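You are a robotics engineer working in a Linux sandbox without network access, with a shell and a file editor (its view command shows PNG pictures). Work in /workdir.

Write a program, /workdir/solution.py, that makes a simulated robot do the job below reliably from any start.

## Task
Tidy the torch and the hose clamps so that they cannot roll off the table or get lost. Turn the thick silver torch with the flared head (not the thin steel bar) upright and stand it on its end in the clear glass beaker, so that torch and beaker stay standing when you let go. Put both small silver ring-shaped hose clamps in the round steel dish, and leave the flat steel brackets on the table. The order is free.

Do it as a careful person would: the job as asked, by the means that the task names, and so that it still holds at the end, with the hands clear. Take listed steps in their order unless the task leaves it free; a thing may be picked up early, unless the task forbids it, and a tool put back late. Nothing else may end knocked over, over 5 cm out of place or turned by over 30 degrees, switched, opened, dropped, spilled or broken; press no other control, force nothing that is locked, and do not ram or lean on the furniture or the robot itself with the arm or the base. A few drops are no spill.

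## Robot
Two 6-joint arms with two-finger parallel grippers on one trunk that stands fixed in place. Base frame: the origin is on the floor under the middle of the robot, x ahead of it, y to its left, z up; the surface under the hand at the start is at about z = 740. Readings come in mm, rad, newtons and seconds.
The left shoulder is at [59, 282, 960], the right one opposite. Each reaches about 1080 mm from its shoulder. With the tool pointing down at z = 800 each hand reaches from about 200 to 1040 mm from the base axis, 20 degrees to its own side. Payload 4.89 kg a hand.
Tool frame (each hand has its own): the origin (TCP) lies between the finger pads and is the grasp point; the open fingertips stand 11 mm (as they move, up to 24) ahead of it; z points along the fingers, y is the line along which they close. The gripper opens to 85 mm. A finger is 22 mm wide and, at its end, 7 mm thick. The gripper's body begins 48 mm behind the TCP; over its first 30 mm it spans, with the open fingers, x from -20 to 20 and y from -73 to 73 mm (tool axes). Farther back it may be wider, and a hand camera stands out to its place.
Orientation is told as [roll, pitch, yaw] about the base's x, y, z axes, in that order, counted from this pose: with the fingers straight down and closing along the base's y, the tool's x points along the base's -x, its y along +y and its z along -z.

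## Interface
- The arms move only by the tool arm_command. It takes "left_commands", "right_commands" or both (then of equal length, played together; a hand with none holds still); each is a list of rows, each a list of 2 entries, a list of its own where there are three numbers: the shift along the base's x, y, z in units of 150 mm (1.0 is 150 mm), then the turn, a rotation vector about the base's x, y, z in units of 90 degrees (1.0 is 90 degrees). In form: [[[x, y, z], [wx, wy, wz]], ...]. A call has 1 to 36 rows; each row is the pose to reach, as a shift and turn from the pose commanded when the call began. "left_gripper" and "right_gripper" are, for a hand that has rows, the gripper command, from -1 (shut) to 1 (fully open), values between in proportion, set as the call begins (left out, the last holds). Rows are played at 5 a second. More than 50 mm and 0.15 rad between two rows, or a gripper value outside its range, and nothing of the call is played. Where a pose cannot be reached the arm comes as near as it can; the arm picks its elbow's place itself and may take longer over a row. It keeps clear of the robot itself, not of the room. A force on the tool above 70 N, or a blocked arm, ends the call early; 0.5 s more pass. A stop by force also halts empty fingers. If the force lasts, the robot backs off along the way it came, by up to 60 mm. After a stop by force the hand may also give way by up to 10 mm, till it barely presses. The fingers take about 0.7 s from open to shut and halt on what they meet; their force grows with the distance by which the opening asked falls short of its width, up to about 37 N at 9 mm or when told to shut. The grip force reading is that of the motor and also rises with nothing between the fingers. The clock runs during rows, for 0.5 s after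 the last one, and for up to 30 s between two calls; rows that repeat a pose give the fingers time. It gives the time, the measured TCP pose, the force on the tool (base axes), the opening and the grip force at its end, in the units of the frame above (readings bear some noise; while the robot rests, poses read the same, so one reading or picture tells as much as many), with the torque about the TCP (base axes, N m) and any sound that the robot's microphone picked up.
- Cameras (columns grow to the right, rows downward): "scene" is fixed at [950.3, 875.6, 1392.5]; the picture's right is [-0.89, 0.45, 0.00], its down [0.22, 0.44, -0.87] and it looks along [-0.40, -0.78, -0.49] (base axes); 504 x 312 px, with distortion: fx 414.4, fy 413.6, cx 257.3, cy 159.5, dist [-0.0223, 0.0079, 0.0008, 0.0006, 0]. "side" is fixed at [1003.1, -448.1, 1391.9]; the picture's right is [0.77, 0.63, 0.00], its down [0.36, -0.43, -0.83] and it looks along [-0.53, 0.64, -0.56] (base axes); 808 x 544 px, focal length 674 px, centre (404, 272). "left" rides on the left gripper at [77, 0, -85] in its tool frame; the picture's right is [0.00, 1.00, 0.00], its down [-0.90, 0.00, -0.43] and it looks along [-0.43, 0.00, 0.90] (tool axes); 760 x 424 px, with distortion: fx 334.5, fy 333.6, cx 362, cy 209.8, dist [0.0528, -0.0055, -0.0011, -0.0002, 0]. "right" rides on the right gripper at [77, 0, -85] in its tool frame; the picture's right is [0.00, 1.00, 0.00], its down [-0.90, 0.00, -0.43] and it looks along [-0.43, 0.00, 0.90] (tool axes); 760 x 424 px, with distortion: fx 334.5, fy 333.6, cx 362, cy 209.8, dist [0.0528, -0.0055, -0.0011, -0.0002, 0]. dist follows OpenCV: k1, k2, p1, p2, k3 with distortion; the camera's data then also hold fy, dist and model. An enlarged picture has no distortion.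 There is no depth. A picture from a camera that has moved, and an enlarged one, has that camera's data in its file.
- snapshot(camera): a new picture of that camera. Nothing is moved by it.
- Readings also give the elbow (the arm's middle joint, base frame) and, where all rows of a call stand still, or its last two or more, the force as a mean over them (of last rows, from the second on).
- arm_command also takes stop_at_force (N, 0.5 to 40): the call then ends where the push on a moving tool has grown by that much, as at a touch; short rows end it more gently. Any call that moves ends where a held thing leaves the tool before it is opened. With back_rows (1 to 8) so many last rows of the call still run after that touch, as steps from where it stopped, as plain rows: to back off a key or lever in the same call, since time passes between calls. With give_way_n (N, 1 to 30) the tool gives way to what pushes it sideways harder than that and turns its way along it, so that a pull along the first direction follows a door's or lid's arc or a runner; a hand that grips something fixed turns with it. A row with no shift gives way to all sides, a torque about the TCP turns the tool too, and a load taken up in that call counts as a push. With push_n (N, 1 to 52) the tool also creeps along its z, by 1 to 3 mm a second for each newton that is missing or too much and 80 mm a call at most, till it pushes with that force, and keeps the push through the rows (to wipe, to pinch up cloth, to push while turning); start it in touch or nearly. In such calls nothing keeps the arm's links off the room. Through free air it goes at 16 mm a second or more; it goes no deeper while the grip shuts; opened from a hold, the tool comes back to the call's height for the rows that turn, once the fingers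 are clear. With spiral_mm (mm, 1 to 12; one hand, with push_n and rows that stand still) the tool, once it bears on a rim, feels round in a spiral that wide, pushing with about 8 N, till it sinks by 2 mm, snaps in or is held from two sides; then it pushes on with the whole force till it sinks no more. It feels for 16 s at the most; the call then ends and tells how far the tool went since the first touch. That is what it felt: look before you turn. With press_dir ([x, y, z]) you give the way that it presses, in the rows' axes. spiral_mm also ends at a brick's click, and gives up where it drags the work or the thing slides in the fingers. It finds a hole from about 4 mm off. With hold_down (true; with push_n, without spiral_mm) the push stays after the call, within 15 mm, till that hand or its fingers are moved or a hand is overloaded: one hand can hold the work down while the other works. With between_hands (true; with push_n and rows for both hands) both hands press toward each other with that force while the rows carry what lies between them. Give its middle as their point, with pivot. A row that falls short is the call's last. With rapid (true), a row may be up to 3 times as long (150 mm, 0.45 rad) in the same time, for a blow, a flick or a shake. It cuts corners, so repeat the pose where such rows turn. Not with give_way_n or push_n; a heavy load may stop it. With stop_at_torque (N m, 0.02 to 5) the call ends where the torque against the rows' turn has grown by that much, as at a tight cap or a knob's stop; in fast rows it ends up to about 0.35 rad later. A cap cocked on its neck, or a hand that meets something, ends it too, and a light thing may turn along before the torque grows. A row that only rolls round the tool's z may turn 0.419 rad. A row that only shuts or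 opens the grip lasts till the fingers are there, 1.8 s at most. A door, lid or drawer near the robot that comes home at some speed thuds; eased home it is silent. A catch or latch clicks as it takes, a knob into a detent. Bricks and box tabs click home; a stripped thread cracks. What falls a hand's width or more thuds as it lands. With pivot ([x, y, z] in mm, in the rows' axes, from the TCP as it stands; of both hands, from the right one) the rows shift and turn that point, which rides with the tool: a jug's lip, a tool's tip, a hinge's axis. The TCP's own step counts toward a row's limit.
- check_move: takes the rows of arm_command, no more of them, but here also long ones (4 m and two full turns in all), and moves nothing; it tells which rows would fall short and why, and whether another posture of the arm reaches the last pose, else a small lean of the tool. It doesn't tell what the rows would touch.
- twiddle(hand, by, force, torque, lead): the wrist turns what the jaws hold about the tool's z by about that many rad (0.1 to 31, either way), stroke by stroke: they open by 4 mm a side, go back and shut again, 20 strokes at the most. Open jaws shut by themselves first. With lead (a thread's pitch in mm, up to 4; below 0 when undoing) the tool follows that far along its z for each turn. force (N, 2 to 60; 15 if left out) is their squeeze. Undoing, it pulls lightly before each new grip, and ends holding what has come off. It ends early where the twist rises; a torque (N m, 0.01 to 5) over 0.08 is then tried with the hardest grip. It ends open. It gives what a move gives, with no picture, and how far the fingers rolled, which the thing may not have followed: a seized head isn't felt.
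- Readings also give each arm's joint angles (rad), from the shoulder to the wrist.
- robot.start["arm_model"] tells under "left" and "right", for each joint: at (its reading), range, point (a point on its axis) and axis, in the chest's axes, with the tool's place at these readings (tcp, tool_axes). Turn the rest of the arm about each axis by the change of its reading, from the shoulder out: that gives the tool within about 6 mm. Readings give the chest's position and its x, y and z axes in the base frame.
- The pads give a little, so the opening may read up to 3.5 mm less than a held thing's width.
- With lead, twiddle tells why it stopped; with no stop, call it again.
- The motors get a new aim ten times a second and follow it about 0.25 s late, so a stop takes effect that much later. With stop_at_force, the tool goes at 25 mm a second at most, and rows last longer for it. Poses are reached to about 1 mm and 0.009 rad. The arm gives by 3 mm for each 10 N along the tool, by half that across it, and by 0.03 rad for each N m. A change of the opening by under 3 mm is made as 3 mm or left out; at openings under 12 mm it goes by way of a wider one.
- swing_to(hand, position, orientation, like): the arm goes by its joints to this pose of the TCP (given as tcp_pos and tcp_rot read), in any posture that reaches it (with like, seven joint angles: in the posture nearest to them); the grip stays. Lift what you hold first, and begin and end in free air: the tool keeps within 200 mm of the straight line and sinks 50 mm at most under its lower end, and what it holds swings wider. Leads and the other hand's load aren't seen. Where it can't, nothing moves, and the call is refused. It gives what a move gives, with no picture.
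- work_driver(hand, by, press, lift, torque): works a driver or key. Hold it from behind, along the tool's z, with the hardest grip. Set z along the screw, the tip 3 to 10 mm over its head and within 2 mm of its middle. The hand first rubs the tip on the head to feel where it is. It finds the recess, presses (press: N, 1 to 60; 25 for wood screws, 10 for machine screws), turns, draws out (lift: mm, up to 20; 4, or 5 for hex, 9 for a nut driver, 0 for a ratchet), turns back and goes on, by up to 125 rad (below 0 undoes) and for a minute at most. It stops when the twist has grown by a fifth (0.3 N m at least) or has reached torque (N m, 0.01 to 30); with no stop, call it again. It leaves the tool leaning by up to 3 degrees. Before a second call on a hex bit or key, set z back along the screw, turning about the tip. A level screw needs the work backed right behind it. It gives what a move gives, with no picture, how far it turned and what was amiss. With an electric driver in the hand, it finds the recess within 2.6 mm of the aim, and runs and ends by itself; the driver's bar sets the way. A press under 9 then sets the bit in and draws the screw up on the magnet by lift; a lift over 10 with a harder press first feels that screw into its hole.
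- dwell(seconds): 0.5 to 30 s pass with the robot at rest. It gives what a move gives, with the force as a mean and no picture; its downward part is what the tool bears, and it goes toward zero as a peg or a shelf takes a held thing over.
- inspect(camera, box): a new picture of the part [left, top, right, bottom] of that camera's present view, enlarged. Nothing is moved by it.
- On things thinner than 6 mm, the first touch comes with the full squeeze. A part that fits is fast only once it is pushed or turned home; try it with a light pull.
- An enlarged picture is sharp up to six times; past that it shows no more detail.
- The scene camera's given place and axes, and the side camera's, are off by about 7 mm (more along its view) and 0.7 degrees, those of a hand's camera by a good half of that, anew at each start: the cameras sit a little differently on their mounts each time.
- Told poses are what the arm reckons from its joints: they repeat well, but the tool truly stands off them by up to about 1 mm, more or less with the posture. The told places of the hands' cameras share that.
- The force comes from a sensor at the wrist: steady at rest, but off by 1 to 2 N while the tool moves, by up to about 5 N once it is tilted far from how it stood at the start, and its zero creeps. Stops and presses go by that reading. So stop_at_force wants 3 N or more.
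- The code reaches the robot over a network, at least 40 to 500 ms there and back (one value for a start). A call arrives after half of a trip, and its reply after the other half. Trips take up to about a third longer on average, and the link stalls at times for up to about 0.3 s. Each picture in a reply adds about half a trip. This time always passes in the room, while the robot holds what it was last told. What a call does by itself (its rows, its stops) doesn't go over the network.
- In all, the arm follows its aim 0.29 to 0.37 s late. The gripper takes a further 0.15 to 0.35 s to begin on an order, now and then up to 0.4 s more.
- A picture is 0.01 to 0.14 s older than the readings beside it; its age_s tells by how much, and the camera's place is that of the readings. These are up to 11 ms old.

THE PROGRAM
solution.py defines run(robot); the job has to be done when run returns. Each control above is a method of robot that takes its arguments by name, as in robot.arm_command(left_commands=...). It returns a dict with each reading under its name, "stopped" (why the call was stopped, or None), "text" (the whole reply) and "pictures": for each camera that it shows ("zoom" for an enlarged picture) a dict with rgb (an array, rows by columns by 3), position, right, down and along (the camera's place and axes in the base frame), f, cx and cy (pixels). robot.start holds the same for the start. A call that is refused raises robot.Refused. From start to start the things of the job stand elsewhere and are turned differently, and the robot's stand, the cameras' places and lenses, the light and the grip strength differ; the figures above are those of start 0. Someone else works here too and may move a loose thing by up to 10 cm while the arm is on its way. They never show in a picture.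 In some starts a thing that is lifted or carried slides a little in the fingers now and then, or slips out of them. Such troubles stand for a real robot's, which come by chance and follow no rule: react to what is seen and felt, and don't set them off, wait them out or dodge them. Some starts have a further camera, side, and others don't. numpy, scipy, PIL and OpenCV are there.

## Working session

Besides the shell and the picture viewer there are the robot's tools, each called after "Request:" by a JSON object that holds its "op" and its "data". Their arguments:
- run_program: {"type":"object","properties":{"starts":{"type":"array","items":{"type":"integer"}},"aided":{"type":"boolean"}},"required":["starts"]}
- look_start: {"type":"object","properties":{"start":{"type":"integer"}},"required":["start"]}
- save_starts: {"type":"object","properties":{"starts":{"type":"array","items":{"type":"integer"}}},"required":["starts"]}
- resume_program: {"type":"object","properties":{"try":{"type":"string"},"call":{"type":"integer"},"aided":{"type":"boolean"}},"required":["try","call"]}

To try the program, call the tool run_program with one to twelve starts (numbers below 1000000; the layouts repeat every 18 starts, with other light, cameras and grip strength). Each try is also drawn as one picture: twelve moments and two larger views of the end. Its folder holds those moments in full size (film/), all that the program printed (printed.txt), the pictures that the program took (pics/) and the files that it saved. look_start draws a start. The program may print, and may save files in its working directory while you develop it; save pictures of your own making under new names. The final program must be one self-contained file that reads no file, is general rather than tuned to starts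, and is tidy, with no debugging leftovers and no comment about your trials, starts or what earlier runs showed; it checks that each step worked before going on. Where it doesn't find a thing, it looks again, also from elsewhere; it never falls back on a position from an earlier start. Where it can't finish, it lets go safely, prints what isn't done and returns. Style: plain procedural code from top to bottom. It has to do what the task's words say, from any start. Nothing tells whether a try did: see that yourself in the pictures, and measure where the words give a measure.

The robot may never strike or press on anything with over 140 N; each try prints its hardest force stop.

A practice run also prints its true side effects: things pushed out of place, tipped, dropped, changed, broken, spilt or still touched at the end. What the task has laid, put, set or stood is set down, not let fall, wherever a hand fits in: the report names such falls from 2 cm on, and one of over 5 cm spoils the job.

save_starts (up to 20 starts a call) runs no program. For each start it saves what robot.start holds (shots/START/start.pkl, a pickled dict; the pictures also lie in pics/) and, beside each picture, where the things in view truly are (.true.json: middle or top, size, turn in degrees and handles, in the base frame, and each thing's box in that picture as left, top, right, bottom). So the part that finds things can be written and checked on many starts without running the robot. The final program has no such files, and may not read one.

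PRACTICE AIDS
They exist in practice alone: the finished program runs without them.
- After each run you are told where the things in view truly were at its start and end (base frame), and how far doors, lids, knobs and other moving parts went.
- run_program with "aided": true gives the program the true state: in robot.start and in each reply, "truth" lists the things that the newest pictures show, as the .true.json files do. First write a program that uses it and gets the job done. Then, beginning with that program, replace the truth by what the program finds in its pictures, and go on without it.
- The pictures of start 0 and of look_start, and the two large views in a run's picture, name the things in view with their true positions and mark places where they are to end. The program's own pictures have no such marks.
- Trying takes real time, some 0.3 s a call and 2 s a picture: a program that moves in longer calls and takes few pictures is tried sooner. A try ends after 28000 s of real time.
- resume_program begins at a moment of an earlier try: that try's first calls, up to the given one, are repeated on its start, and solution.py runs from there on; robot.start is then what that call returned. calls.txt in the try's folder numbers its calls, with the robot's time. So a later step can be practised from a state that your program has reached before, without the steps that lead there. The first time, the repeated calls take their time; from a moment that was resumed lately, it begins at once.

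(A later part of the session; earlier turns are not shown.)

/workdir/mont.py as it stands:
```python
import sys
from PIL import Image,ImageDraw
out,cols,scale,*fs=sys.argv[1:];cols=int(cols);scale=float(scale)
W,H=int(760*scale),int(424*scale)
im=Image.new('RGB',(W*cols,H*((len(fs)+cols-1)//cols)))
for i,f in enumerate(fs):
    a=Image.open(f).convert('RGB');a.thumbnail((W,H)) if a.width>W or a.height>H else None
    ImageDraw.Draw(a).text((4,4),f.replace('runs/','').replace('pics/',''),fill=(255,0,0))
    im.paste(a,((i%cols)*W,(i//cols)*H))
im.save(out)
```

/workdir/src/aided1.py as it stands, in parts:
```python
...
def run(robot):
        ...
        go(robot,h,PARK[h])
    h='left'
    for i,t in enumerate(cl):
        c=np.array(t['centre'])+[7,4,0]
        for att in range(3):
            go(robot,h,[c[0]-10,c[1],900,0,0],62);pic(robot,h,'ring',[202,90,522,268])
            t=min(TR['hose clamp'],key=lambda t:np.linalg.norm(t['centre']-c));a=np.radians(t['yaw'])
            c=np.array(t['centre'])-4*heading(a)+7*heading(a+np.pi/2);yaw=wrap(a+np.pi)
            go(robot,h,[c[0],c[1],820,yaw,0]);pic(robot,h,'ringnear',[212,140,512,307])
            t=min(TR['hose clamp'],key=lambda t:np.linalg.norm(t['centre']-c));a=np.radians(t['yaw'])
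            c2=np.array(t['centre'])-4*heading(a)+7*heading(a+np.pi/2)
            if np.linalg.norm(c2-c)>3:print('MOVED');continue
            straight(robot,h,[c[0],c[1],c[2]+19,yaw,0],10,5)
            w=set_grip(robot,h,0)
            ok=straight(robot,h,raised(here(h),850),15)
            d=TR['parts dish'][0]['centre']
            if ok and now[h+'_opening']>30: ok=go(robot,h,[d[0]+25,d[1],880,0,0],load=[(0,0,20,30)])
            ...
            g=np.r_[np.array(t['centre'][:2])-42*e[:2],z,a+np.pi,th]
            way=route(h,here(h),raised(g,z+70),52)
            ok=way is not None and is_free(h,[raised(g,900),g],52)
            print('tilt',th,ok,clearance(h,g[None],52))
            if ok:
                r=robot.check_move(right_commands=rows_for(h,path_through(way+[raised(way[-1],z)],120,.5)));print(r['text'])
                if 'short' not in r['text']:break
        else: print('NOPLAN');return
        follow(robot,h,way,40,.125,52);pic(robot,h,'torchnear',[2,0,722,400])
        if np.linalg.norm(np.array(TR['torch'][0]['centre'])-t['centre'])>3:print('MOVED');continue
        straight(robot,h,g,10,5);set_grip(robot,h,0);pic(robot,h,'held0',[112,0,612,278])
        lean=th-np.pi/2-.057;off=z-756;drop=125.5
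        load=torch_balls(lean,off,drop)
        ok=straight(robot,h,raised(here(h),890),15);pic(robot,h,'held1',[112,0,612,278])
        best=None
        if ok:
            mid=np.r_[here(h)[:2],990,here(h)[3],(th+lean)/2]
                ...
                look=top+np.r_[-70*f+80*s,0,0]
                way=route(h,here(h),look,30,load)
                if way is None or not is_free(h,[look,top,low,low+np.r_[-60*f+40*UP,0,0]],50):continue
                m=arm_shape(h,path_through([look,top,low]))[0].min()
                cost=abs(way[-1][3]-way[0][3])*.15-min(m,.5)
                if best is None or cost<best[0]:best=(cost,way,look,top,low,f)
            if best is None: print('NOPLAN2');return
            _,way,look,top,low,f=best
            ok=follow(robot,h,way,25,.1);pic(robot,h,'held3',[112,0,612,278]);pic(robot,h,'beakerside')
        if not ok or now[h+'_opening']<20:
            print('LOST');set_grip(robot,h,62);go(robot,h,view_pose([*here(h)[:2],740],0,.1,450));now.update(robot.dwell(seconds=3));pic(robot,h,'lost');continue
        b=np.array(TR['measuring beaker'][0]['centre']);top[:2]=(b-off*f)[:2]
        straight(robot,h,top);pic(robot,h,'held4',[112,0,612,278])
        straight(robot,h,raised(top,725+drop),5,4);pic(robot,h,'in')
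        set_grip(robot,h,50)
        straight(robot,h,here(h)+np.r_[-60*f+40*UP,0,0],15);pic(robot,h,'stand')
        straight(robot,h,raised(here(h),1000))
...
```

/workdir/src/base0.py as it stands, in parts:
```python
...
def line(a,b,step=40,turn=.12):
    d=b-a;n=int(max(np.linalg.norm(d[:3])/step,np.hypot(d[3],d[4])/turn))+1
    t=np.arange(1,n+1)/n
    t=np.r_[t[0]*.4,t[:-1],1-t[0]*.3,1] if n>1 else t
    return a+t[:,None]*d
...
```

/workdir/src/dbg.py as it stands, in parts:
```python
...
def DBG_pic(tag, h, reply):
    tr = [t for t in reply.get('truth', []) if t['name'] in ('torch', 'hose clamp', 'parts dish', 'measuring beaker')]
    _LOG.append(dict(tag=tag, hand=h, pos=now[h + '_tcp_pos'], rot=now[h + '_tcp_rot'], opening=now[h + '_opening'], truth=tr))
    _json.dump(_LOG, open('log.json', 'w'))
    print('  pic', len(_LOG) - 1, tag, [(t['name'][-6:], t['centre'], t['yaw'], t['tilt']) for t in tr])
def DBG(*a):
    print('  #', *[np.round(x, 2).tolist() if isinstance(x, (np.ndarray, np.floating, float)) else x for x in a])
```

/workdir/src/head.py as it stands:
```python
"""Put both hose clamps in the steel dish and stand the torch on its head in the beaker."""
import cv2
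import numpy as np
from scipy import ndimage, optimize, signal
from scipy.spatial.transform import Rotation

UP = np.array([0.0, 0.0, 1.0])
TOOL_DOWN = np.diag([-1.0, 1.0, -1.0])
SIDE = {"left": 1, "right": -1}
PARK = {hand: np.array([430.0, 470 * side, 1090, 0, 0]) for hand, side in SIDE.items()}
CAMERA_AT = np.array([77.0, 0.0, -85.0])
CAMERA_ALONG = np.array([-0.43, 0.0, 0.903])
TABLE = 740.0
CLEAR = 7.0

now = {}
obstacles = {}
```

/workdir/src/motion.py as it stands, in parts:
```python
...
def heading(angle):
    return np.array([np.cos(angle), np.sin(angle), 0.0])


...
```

```bash
cd /workdir; cat > data.py <<'E'
import json,glob,os,numpy as np,cv2
def load_run(d,tags=None):
    log=json.load(open(d+'/log.json'))
    fs=[f for f in sorted(glob.glob(d+'/pics/*.png'),key=lambda f:int(os.path.basename(f).split('_')[0])) if not os.path.basename(f).startswith('000')]
    out=[]
    for l,f in zip(log,fs):
        if tags and l['tag'] not in tags: continue
        p=json.load(open(f[:-4]+'.json'));rgb=cv2.imread(f)[:,:,::-1].copy()
        if 'dist' in p:
            K=np.array([[p['f'],0,p['cx']],[0,p['fy'],p['cy']],[0,0,1]]);K2=K.copy();K2[1,1]=p['f']
            rgb=cv2.undistort(rgb,K,np.array(p['dist']),None,K2)
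        p['rgb']=rgb;l=dict(l);l['raw']=p;l['file']=f;out.append(l)
    return out
def tr(l,name): return [t for t in l['truth'] if t['name']==name]
E
cat > src/camera.py <<'E'
# ---------------------------------------------------------------- pictures

def mounted(shot, fix):
    """The picture with its camera shifted and turned by fix (mm, rad, in the camera's axes)."""
    frame = shot["frame"] @ Rotation.from_rotvec(fix[3:]).as_matrix()
    return dict(shot, frame=frame, place=shot["place"] + shot["frame"] @ fix[:3])


def to_shot(picture):
    frame = np.array([picture["right"], picture["down"], picture["along"]], float).T
    return dict(rgb=np.asarray(picture["rgb"], np.uint8), place=np.array(picture["position"], float), frame=frame,
                f=picture["f"], centre=np.array([picture["cx"], picture["cy"]]))


def project(shot, points):
    local = (np.asarray(points) - shot["place"]) @ shot["frame"]
    return shot["f"] * local[..., :2] / np.maximum(local[..., 2:], 1.0) + shot["centre"]


def cast(shot, pixels, height):
    """Where the rays through the pixels meet the level plane at this height."""
    flat = (np.asarray(pixels, float) - shot["centre"]) / shot["f"]
    rays = np.concatenate([flat, np.ones_like(flat[..., :1])], -1) @ shot["frame"].T
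    return shot["place"] + rays * (height - shot["place"][2]) / np.minimum(rays[..., 2:], -0.05)


def top_view(shot, height, low, high, cell):
    """The picture redrawn on a level plane: rows run along x and columns along y, from low to high."""
    xs, ys = np.arange(low[0], high[0], cell), np.arange(low[1], high[1], cell)
    grid = np.stack(np.broadcast_arrays(xs[:, None], ys[None, :], height), -1)
    pixels = project(shot, grid).astype(np.float32)
    rgb = shot["rgb"].astype(np.float32)
    shrink = cell * shot["f"] / np.linalg.norm(grid[len(xs) // 2, len(ys) // 2] - shot["place"])
    if shrink > 1.3:
        rgb = cv2.GaussianBlur(rgb, (0, 0), 0.4 * shrink)
    view = cv2.remap(rgb, pixels, None, cv2.INTER_LINEAR, borderMode=cv2.BORDER_REPLICATE)
    inside = ((pixels > 2) & (pixels < np.array(rgb.shape[1::-1]) - 3)).all(-1)
    return view, inside


def log_grey(rgb):
    return np.log(rgb.astype(np.float32).mean(-1) + 12)


def warmth(rgb):
    """How much redder than blue: high on the wood, near zero on steel and on black things."""
    rgb = rgb.astype(np.float32)
    return np.log((rgb[..., 0] + 12) / (rgb[..., 2] + 12))


def grain_matches(first, second, middle):
    """Pixel pairs at which two pictures show the same spot of the wood's grain."""
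    low, half, reach = np.array(middle[:2]) - 300, 16, 22
    grains, woods = [], []
    for shot in (first, second):
        view, inside = top_view(shot, TABLE, low, low + 600, 1.0)
        grey = log_grey(view)
        grains.append(cv2.GaussianBlur(grey, (0, 0), 1.2) - cv2.GaussianBlur(grey, (0, 0), 5))
        wood = inside & (grey > np.percentile(grey[inside], 80) - 0.6) & (abs(grains[-1]) < 0.2)
        woods.append(ndimage.minimum_filter(wood, 2 * half + 7))
    spots = []
    for i in range(half + reach, 600 - half - reach, 18):
        for j in range(half + reach, 600 - half - reach, 18):
            if not (woods[0][i, j] and woods[1][i, j]):
                continue
            wide = half + reach
            fit = cv2.matchTemplate(grains[1][i - wide:i + wide + 1, j - wide:j + wide + 1],
                                    grains[0][i - half:i + half + 1, j - half:j + half + 1], cv2.TM_CCOEFF_NORMED)
            if fit.max() > 0.65:
                spots.append([[i, j], [i, j] + peak_of(fit) - reach])
    spots = np.reshape(spots, (-1, 2, 2)) + low
    spots = np.concatenate([spots, np.full((len(spots), 2, 1), TABLE)], -1)
    return project(first, spots[:, 0]), project(second, spots[:, 1])


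def peak_of(scores):
    """Row and column of the highest score, to a fraction of a cell."""
    i, j = np.unravel_index(np.argmax(scores), scores.shape)
    peak = np.array([i, j], float)
    if 0 < i < scores.shape[0] - 1 and 0 < j < scores.shape[1] - 1:
        for axis, (a, b, c) in enumerate((scores[i - 1:i + 2, j], scores[i, j - 1:j + 2])):
            peak[axis] += 0.5 * (a - c) / min(a - 2 * b + c, -1e-9)
    return peak


def mount_error(shots, middle):
    """The shift and turn of a hand's camera that make its pictures of the table agree."""
    pairs = [(a, b, *grain_matches(a, b, middle)) for n, a in enumerate(shots) for b in shots[:n]]
    DBG([len(p[2]) for p in pairs])
    spread = np.array([5, 5, 6, 0.01, 0.01, 0.01])

    def misfit(scaled):
        fix = scaled * spread
        gaps = [cast(mounted(a, fix), at_a, TABLE) - cast(mounted(b, fix), at_b, TABLE) for a, b, at_a, at_b in pairs]
        return np.r_[np.concatenate(gaps)[:, :2].ravel(), scaled]

    scaled = np.zeros(6)
    for tolerance in (4, 0.8):
        scaled = optimize.least_squares(misfit, scaled, loss="cauchy", f_scale=tolerance).x
    DBG(np.median(abs(misfit(0*scaled))),np.median(abs(misfit(scaled))))
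    return scaled * spread


E
cat > t_cal.py <<'E'
import sys,time,pickle
from data import *
exec(''.join(open(f'src/{n}.py').read() for n in('head','dbg','motion','camera')))
cal={}
for d in sys.argv[1:]:
    L=load_run(d,['cal'])
    for h,s in SIDE.items():
        t=time.time()
        shots=[to_shot(l['raw']) for l in L if l['hand']==h]
        fix=mount_error(shots,[540,330*s]);cal[d,h]=fix
        print(d,h,np.round(fix[:3],1),np.round(np.degrees(fix[3:]),2),round(time.time()-t,1))
pickle.dump(cal,open('cal.pkl','wb'))
E
python3 t_cal.py runs/004_start*
```

```text
  # [262, 290, 220, 275, 209, 223]
  # 3.0 0.18
runs/004_start1 left [-1.  -1.9  9.7] [ 0.17  0.   -0.23] 0.7
  # [344, 357, 301, 286, 253, 250]
  # 1.87 0.19
runs/004_start1 right [ 1.2 -1.  -3.3] [-0.4  -0.33  0.19] 0.6
  # [206, 267, 152, 240, 141, 182]
  # 1.29 0.2
runs/004_start2 left [4.6 1.7 2.3] [-0.19 -0.05 -0.26] 0.6
  # [374, 364, 323, 314, 295, 255]
  # 1.23 0.21
runs/004_start2 right [-1.   1.2  1.1] [-0.04  0.25 -0.08] 0.7
  # [180, 252, 135, 217, 119, 165]
  # 4.73 0.21
runs/004_start3 left [ 4.7  0.7 -5.9] [-0.05  0.18  0.1 ] 0.5
  # [313, 290, 235, 249, 202, 211]
  # 1.02 0.22
runs/004_start3 right [-1.9  2.3  3. ] [ 0.41  0.17 -0.38] 0.6
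  # [284, 298, 258, 281, 233, 233]
  # 1.77 0.29
runs/004_start4 left [-1.3  3.5 13.8] [ 0.28 -0.03  0.  ] 0.6
  # [302, 315, 266, 270, 240, 236]
  # 1.58 0.3
runs/004_start4 right [ -0.    0.8 -11.1] [-0.04 -0.18  0.06] 0.6
  # [172, 219, 155, 201, 157, 163]
  # 2.03 0.26
runs/004_start5 left [ 3.5  5.1 -1.3] [ 0.31 -0.13  0.04] 0.6
  # [317, 347, 262, 303, 232, 249]
  # 4.21 0.24
runs/004_start5 right [-1.3  2.  -4. ] [-0.34  0.25 -0.59] 0.6
  # [296, 300, 262, 298, 245, 240]
  # 3.97 0.19
runs/004_start6 left [-2.2  1.  -0.8] [-0.46  0.26 -0.43] 0.6
  # [327, 373, 299, 298, 246, 266]
  # 1.31 0.17
runs/004_start6 right [  1.7  -1.1 -13.8] [ 0.   -0.37  0.46] 0.6
```

```bash
cd /workdir; cat > src/circles.py <<'E'
# ---------------------------------------------------------------- round things

def edge_field(rgb, faint):
    """Edges as complex numbers: twice their direction, and a size that levels off above faint."""
    logs = cv2.GaussianBlur(np.log(rgb.astype(np.float32) + 12), (0, 0), 0.8)
    slopes = (cv2.Sobel(logs, -1, 0, 1) + 1j * cv2.Sobel(logs, -1, 1, 0)) / 8
    squares = (slopes ** 2).mean(-1)
    return squares / (abs(squares) + faint ** 2)


def circle_scores(field, radius):
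    """For each cell, how well edges run along the circle of this radius (in cells) around it; 1 at best."""
    reach = int(radius + 4)
    rows, columns = np.mgrid[-reach:reach + 1, -reach:reach + 1]
    weight = np.exp(-0.5 * ((np.hypot(rows, columns) - radius) / 0.9) ** 2)
    pattern = weight * np.exp(-2j * np.arctan2(columns, rows)) / weight.sum()
    return signal.fftconvolve(field, pattern.astype(np.complex64), "same").real


E
cat > t_rad.py <<'E'
import sys,time,pickle
from data import *
exec(''.join(open(f'src/{n}.py').read() for n in('head','dbg','motion','camera','circles')))
cal=pickle.load(open('cal.pkl','rb'))
for tag,name,z,rs,cell in(('ring','hose clamp',756,np.arange(18,22,.1),.25),('ringnear','hose clamp',756,np.arange(18,22,.1),.25),('beaker','measuring beaker',835,np.arange(32,38,.1),.5),('beakerside','measuring beaker',835,np.arange(32,38,.1),.5),('indish','parts dish',782,np.arange(70,77,.2),.6),('dish','parts dish',782,np.arange(70,77,.2),.6)):
  print(tag)
  for d in sorted(glob.glob('runs/004_start*')):
    for l in load_run(d,[tag])[:1]:
        s=mounted(to_shot(l['raw']),cal[d,l['hand']])
        t=min(tr(l,name),key=lambda t:np.linalg.norm(np.array(t['centre'])-l['pos']));c=np.array(t['centre'][:2]);a=np.radians(t['yaw'])
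        low=c-rs[-1]-15
        v,ins=top_view(s,z,low,c+rs[-1]+15,cell)
        F=edge_field(v,.03)*ins
        S=[circle_scores(F,r/cell) for r in rs];m=[x.max() for x in S];k=int(np.argmax(m))
        p=low+peak_of(S[k])*cell-c
        print('  ',d[-2:],'r %.1f score %.2f'%(rs[k],m[k]),np.round([p@heading(a)[:2],p@heading(a+np.pi/2)[:2]],1),np.round(p,1),' '.join('%2d'%(x*100) for x in m[::4]))
E
python3 t_rad.py
```

```text
ring
   t1 r 19.6 score 0.77 [-4.4  8.4] [8.4 4.4] 33 35 41 60 76 60 41 45 47 43
   t2 r 19.5 score 0.75 [-3.9  6. ] [6.  3.9] 30 36 41 63 72 54 40 46 49 42
   t3 r 19.5 score 0.78 [-4.5  7.7] [7.7 4.5] 31 39 43 67 76 58 41 48 52 45
   t4 r 19.4 score 0.75 [-5.2  6.6] [6.6 5.2] 34 40 47 71 69 51 44 48 45 38
   t5 r 19.5 score 0.76 [-5.   6.6] [6.6 5. ] 32 36 38 63 75 58 41 47 50 43
   t6 r 19.6 score 0.78 [-3.6  8.4] [8.4 3.6] 35 43 45 64 77 61 43 48 51 45
ringnear
   t1 r 19.5 score 0.74 [-4.6  8. ] [8.  4.6] 41 41 43 61 73 61 47 42 39 36
   t2 r 19.5 score 0.76 [-3.9  6.3] [6.3 3.9] 41 41 41 67 73 61 48 44 39 37
   t3 r 19.4 score 0.77 [-3.9  7.6] [7.6 3.9] 40 41 41 69 72 58 49 43 40 38
   t4 r 19.3 score 0.72 [-4.1  5.9] [5.9 4.1] 39 39 43 69 64 50 44 40 37 34
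   t5 r 19.5 score 0.74 [-3.6  6.3] [6.3 3.6] 40 39 41 63 72 57 45 41 38 36
   t6 r 19.5 score 0.73 [-3.7  8.8] [8.8 3.7] 39 39 40 62 72 58 45 43 38 38
beaker
   t1 r 35.1 score 0.92 [ 2.5 -0.8] [2.3 1.1] 78 79 82 85 87 87 89 90 92 87 72 55 48 43 41
   t2 r 35.3 score 0.90 [0.1 0. ] [ 0.1 -0.1] 81 82 81 86 85 89 88 87 89 86 73 53 47 45 42
   t3 r 35.4 score 0.92 [ 2.5 -1. ] [-0.6 -2.6] 81 79 79 83 84 87 88 87 91 90 81 61 50 46 43
   t4 r 35.3 score 0.92 [2.1 2.7] [1.8 2.9] 73 79 81 82 86 88 85 87 91 89 80 61 50 45 42
   t5 r 35.2 score 0.93 [ 2.1 -0.2] [2.1 0.2] 79 82 82 86 88 88 86 90 92 89 80 63 51 46 45
   t6 r 35.4 score 0.91 [0.9 0. ] [-0.3  0.8] 75 77 80 80 82 85 85 86 90 89 81 65 50 45 42
beakerside
   t1 r 35.3 score 0.78 [ 2.4 -0.3] [2.  1.4] 52 56 60 65 68 71 73 74 77 77 75 71 62 56 50
   t2 r 32.1 score 0.14 [ 4.9 -5.1] [-1.2 -7. ] 14 14 14 14 14 14 14 14 14 14 14 14 14 13 13
   t3 r 35.2 score 0.86 [ 1.4 -0.6] [-0.4 -1.5] 53 59 65 72 77 78 79 82 85 83 78 73 63 57 52
   t4 r 34.3 score 0.61 [3.4 1. ] [3.3 1.4] 44 46 50 51 53 58 60 57 55 53 49 46 43 39 37
   t5 r 35.4 score 0.79 [ 0.3 -1. ] [ 0.5 -1. ] 57 62 66 70 72 74 74 73 77 78 73 68 62 56 51
   t6 r 35.2 score 0.77 [ 1.9 -1.7] [0.8 2.4] 56 62 69 75 76 76 75 74 76 75 73 72 66 59 51
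indish
   t1 r 71.8 score 0.64 [-2.1 -0.5] [-1.8 -1.2] 56 54 63 64 59 61 61 46 35
   t2 r 74.6 score 0.68 [0.9 0.9] [-1.2 -0.5] 58 53 63 64 60 67 67 48 34
   t3 r 74.4 score 0.67 [-0.5 -0.1] [0.5 0.3] 56 54 62 62 59 66 64 43 33
   t4 r 74.0 score 0.68 [1.3 0.3] [-0.7  1.2] 53 60 61 59 63 68 54 38 32
   t5 r 74.8 score 0.64 [1.  0.8] [-0.6  1.1] 56 53 56 61 59 63 63 49 32
   t6 r 74.0 score 0.65 [-0.2 -0.5] [-0.  -0.5] 57 54 61 62 59 64 62 42 32
dish
   t1 r 74.6 score 0.68 [1.1 0.2] [0.9 0.6] 51 52 54 61 57 63 66 49 36
   t2 r 74.4 score 0.65 [1.3 1.2] [-1.7 -0.6] 53 50 55 59 55 62 61 42 35
   t3 r 74.2 score 0.74 [-0.2 -0.1] [0.1 0.2] 58 62 66 67 68 73 68 42 34
   t4 r 70.0 score 0.00 [-60.9 114.6] [-91.8 -91.8]  0  0  0  0  0  0  0  0  0
   t5 r 74.6 score 0.62 [1.  0.9] [-0.8  1.1] 52 51 52 56 55 58 60 43 33
   t6 r 72.2 score 0.62 [-0.7 -3.4] [ 0.6 -3.5] 56 60 57 61 58 60 57 37 31
```

```bash
cd /workdir; cat >> src/circles.py <<'E'
def footprint(shot, height):
    """Corners of the part of the work area that the picture may show on a level plane."""
    rows, columns = shot["rgb"].shape[:2]
    corners = cast(shot, [[0, 0], [columns, 0], [0, rows], [columns, rows]], height)[:, :2]
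    return np.maximum(corners.min(0), AREA[0]), np.minimum(corners.max(0), AREA[1])


def circles_in(shot, radius, height, cell, least):
    """Scores and centres of level circles of this radius at this height, best first."""
    low, high = footprint(shot, height)
    if (high - low).min() < radius:
        return []
    view, inside = top_view(shot, height, low, high, cell)
    scores = circle_scores(edge_field(view, 0.025) * inside, radius / cell)
    peaks = (scores > least) & (scores == ndimage.maximum_filter(scores, int(radius / cell)))
    found = [(scores[i, j], np.r_[low + cell * np.array([i, j]), height]) for i, j in np.argwhere(peaks)]
    return sorted(found, key=lambda item: -item[0])


E
sed -i 's/^CLEAR = 7.0/CLEAR = 7.0\nAREA = np.array([[230.0, -900.0], [1080.0, 900.0]])/' src/head.py
cat > t_glob.py <<'E'
import sys,time,pickle
from data import *
exec(''.join(open(f'src/{n}.py').read() for n in('head','dbg','motion','camera','circles')))
cal=pickle.load(open('cal.pkl','rb'))
for tags,name,r,z,cell,tol in((['far'],'hose clamp',19.5,755,.9,14),(['farz'],'hose clamp',19.5,755,.6,14),(['cal'],'hose clamp',19.5,755,.9,14),(['indish'],'hose clamp',19.5,766,.4,14),(['cal'],'measuring beaker',34.3,835,1.3,8),(['cal'],'parts dish',73.5,782,1.6,8)):
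  print(tags,name);T=[];Fa=[];t0=time.time();n=0
  for d in sorted(glob.glob('runs/004_start*')):
    for l in load_run(d,tags):
        s=mounted(to_shot(l['raw']),cal[d,l['hand']]);n+=1
        cs=circles_in(s,r,z,cell,.2)
        used=set()
        for t in tr(l,name):
            c=np.array([*t['centre'][:2],z]);px=project(s,c)
            m=[i for i,(sc,p) in enumerate(cs) if np.linalg.norm(p-c)<tol];used|=set(m)
            if 25<px[0]<735 and 25<px[1]<(250 if tags!=['farz'] and tags!=['indish'] else 400):T.append(cs[m[0]][0] if m else 0)
        f=[c for i,c in enumerate(cs) if i not in used]
        Fa+= [(round(float(a),2),d[-2:],b[:2].round().tolist()) for a,b in f[:1]]
  print('  true',np.round(sorted(T),2));print('  false',sorted(Fa)[::-1][:6],(time.time()-t0)/n)
E
python3 t_glob.py
```

```text
['far'] hose clamp
  true [0.37 0.41 0.47 0.49 0.53 0.54 0.58 0.64 0.65 0.67 0.69]
  false [(0.62, 't3', [751.0, 239.0]), (0.58, 't2', [751.0, 238.0]), (0.57, 't6', [750.0, 289.0]), (0.56, 't1', [753.0, 189.0]), (0.54, 't4', [812.0, 121.0]), (0.53, 't5', [754.0, 293.0])] 0.1321934461593628
['farz'] hose clamp
  true [0.55 0.57 0.57 0.63 0.65 0.66 0.67 0.68 0.75 0.78 0.78 0.8 ]
  false [(0.56, 't6', [756.0, 292.0]), (0.53, 't5', [754.0, 293.0]), (0.52, 't2', [749.0, 236.0]), (0.5, 't4', [812.0, 120.0]), (0.5, 't3', [755.0, 243.0]), (0.47, 't1', [755.0, 189.0])] 0.07887637615203857
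['cal'] hose clamp
  true [0.46 0.52 0.56 0.6 ]
  false [(0.76, 't4', [808.0, 272.0]), (0.7, 't6', [883.0, 309.0]), (0.65, 't1', [881.0, 212.0]), (0.65, 't1', [763.0, 273.0]), (0.6, 't6', [760.0, 371.0]), (0.59, 't5', [753.0, 370.0])] 0.14375083148479462
['indish'] hose clamp
  true [0.72 0.73 0.74 0.74 0.75 0.75 0.75 0.76 0.76 0.76 0.76 0.77 0.77 0.83
 0.84 0.86]
  false [(0.34, 't2', [475.0, 400.0]), (0.32, 't5', [379.0, 378.0]), (0.28, 't3', [486.0, 298.0]), (0.27, 't5', [366.0, 384.0]), (0.27, 't4', [545.0, 223.0]), (0.27, 't3', [478.0, 310.0])] 0.06528384035283868
['cal'] measuring beaker
  true [0.49 0.64 0.78 0.79 0.81 0.81 0.82 0.82 0.84]
  false [(0.68, 't6', [738.0, -267.0]), (0.68, 't3', [734.0, -304.0]), (0.67, 't5', [736.0, -265.0]), (0.67, 't4', [775.0, -343.0]), (0.66, 't4', [775.0, -425.0]), (0.66, 't2', [734.0, -302.0])] 0.055244644482930504
['cal'] parts dish
  true [0.   0.   0.44 0.46 0.48 0.61 0.61 0.61 0.61 0.64 0.66 0.66 0.67 0.67
 0.68 0.68 0.71 0.72 0.74 0.75]
  false [(0.65, 't2', [498.0, 371.0]), (0.62, 't1', [484.0, 231.0]), (0.53, 't6', [711.0, 262.0]), (0.5, 't5', [851.0, 289.0]), (0.48, 't5', [709.0, 263.0]), (0.46, 't6', [856.0, 292.0])] 0.050637309749921165
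```

```bash
cd /workdir; cat > t_hous.py <<'E'
import sys,time,pickle
from data import *
exec(''.join(open(f'src/{n}.py').read() for n in('head','dbg','motion','camera','circles')))
cal=pickle.load(open('cal.pkl','rb'))
ims=[]
for d in sorted(glob.glob('runs/004_start*')):
    row=[]
    for l in load_run(d,['ring','ringnear'])[:4]:
        s=mounted(to_shot(l['raw']),cal[d,l['hand']])
        cs=circles_in(s,19.5,756,.3,.5)
        c=min(cs,key=lambda c:np.linalg.norm(c[1][:2]-l['pos'][:2]))[1]
        v,_=top_view(s,753,c[:2]-42,c[:2]+42,.35)
        row.append(v[:240,:240].astype(np.uint8))
    ims.append(np.concatenate(row,0))
cv2.imwrite('v/a.png',np.concatenate(ims,1)[:,:,::-1])
E
python3 t_hous.py
```

```text
(no output)
```

View /workdir/v/a.png

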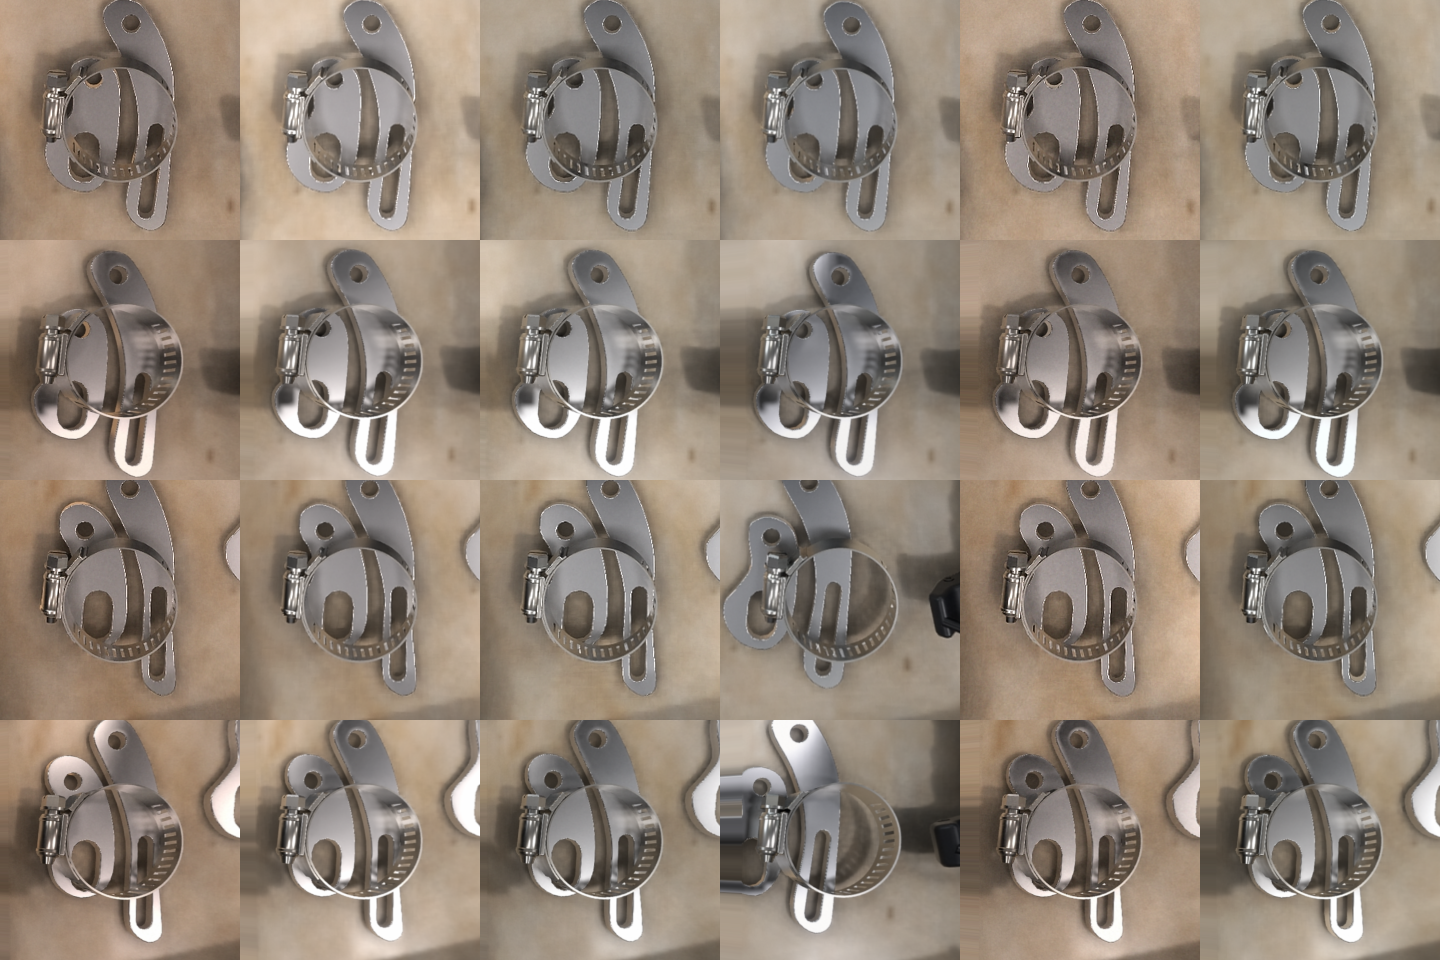

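```bash
cd /workdir; cat > t_prof.py <<'E'
import sys,time,pickle
from data import *
exec(''.join(open(f'src/{n}.py').read() for n in('head','dbg','motion','camera','circles')))
cal=pickle.load(open('cal.pkl','rb'))
ims=[]
for d,tag in(('runs/004_start1','torch'),('runs/004_start5','torchnear'),('runs/004_start2','torchnear')):
    l=load_run(d,[tag])[-1]
    s=mounted(to_shot(l['raw']),cal[d,l['hand']]);t=tr(l,'torch')[0]
    a=np.radians(t['yaw']);e=heading(a);side=np.cross(UP,e)
    head=np.array([*t['centre'][:2],762.])+83.5*e;ax=-e*np.cos(.055)-UP*np.sin(.055)
    S,W=np.meshgrid(np.arange(-10,180,1/8),np.arange(-28,28,1/8))
    P=head+S[...,None]*ax+W[...,None]*side
    v=cv2.remap(s['rgb'],project(s,P).astype(np.float32),None,cv2.INTER_CUBIC)
    for k in range(0,171,10):
        cv2.line(v,((k+10)*8,0),((k+10)*8,14),(255,0,0));cv2.putText(v,str(k),((k+10)*8,26),0,.4,(255,0,0))
    for w in(-22,-15,15,22):
        for k in range(0,1520,40):cv2.line(v,(k,(w+28)*8),(k+6,(w+28)*8),(255,0,0))
    print(s['place']-head, (s['place']-head)@ax,(s['place']-head)@side)
    ims.append(v)
cv2.imwrite('v/a.png',np.concatenate(ims,0)[:,:,::-1])
E
python3 t_prof.py; python3 - <<'E'
import subprocess
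from data import *
fs=[load_run(f'runs/004_start{s}',[t])[-1]['file'] for s,t in((1,'held0'),(1,'held3'),(2,'held1'),(2,'held4'),(3,'held4'),(4,'held3'),(5,'held2'),(6,'held4'),(2,'in'))]
subprocess.run(['python3','mont.py','v/b.png','3','.66']+fs)
E
```

```text
[-93.21538149  82.09796958 313.89885697] 41.67991862570874 -109.29430211622886
[-116.5307209   -64.90781789  192.05444201] 122.61312893682114 2.053541251717256
[-71.38124291 -51.08837585 182.72648272] 77.57576348413708 2.1573132489073927
```

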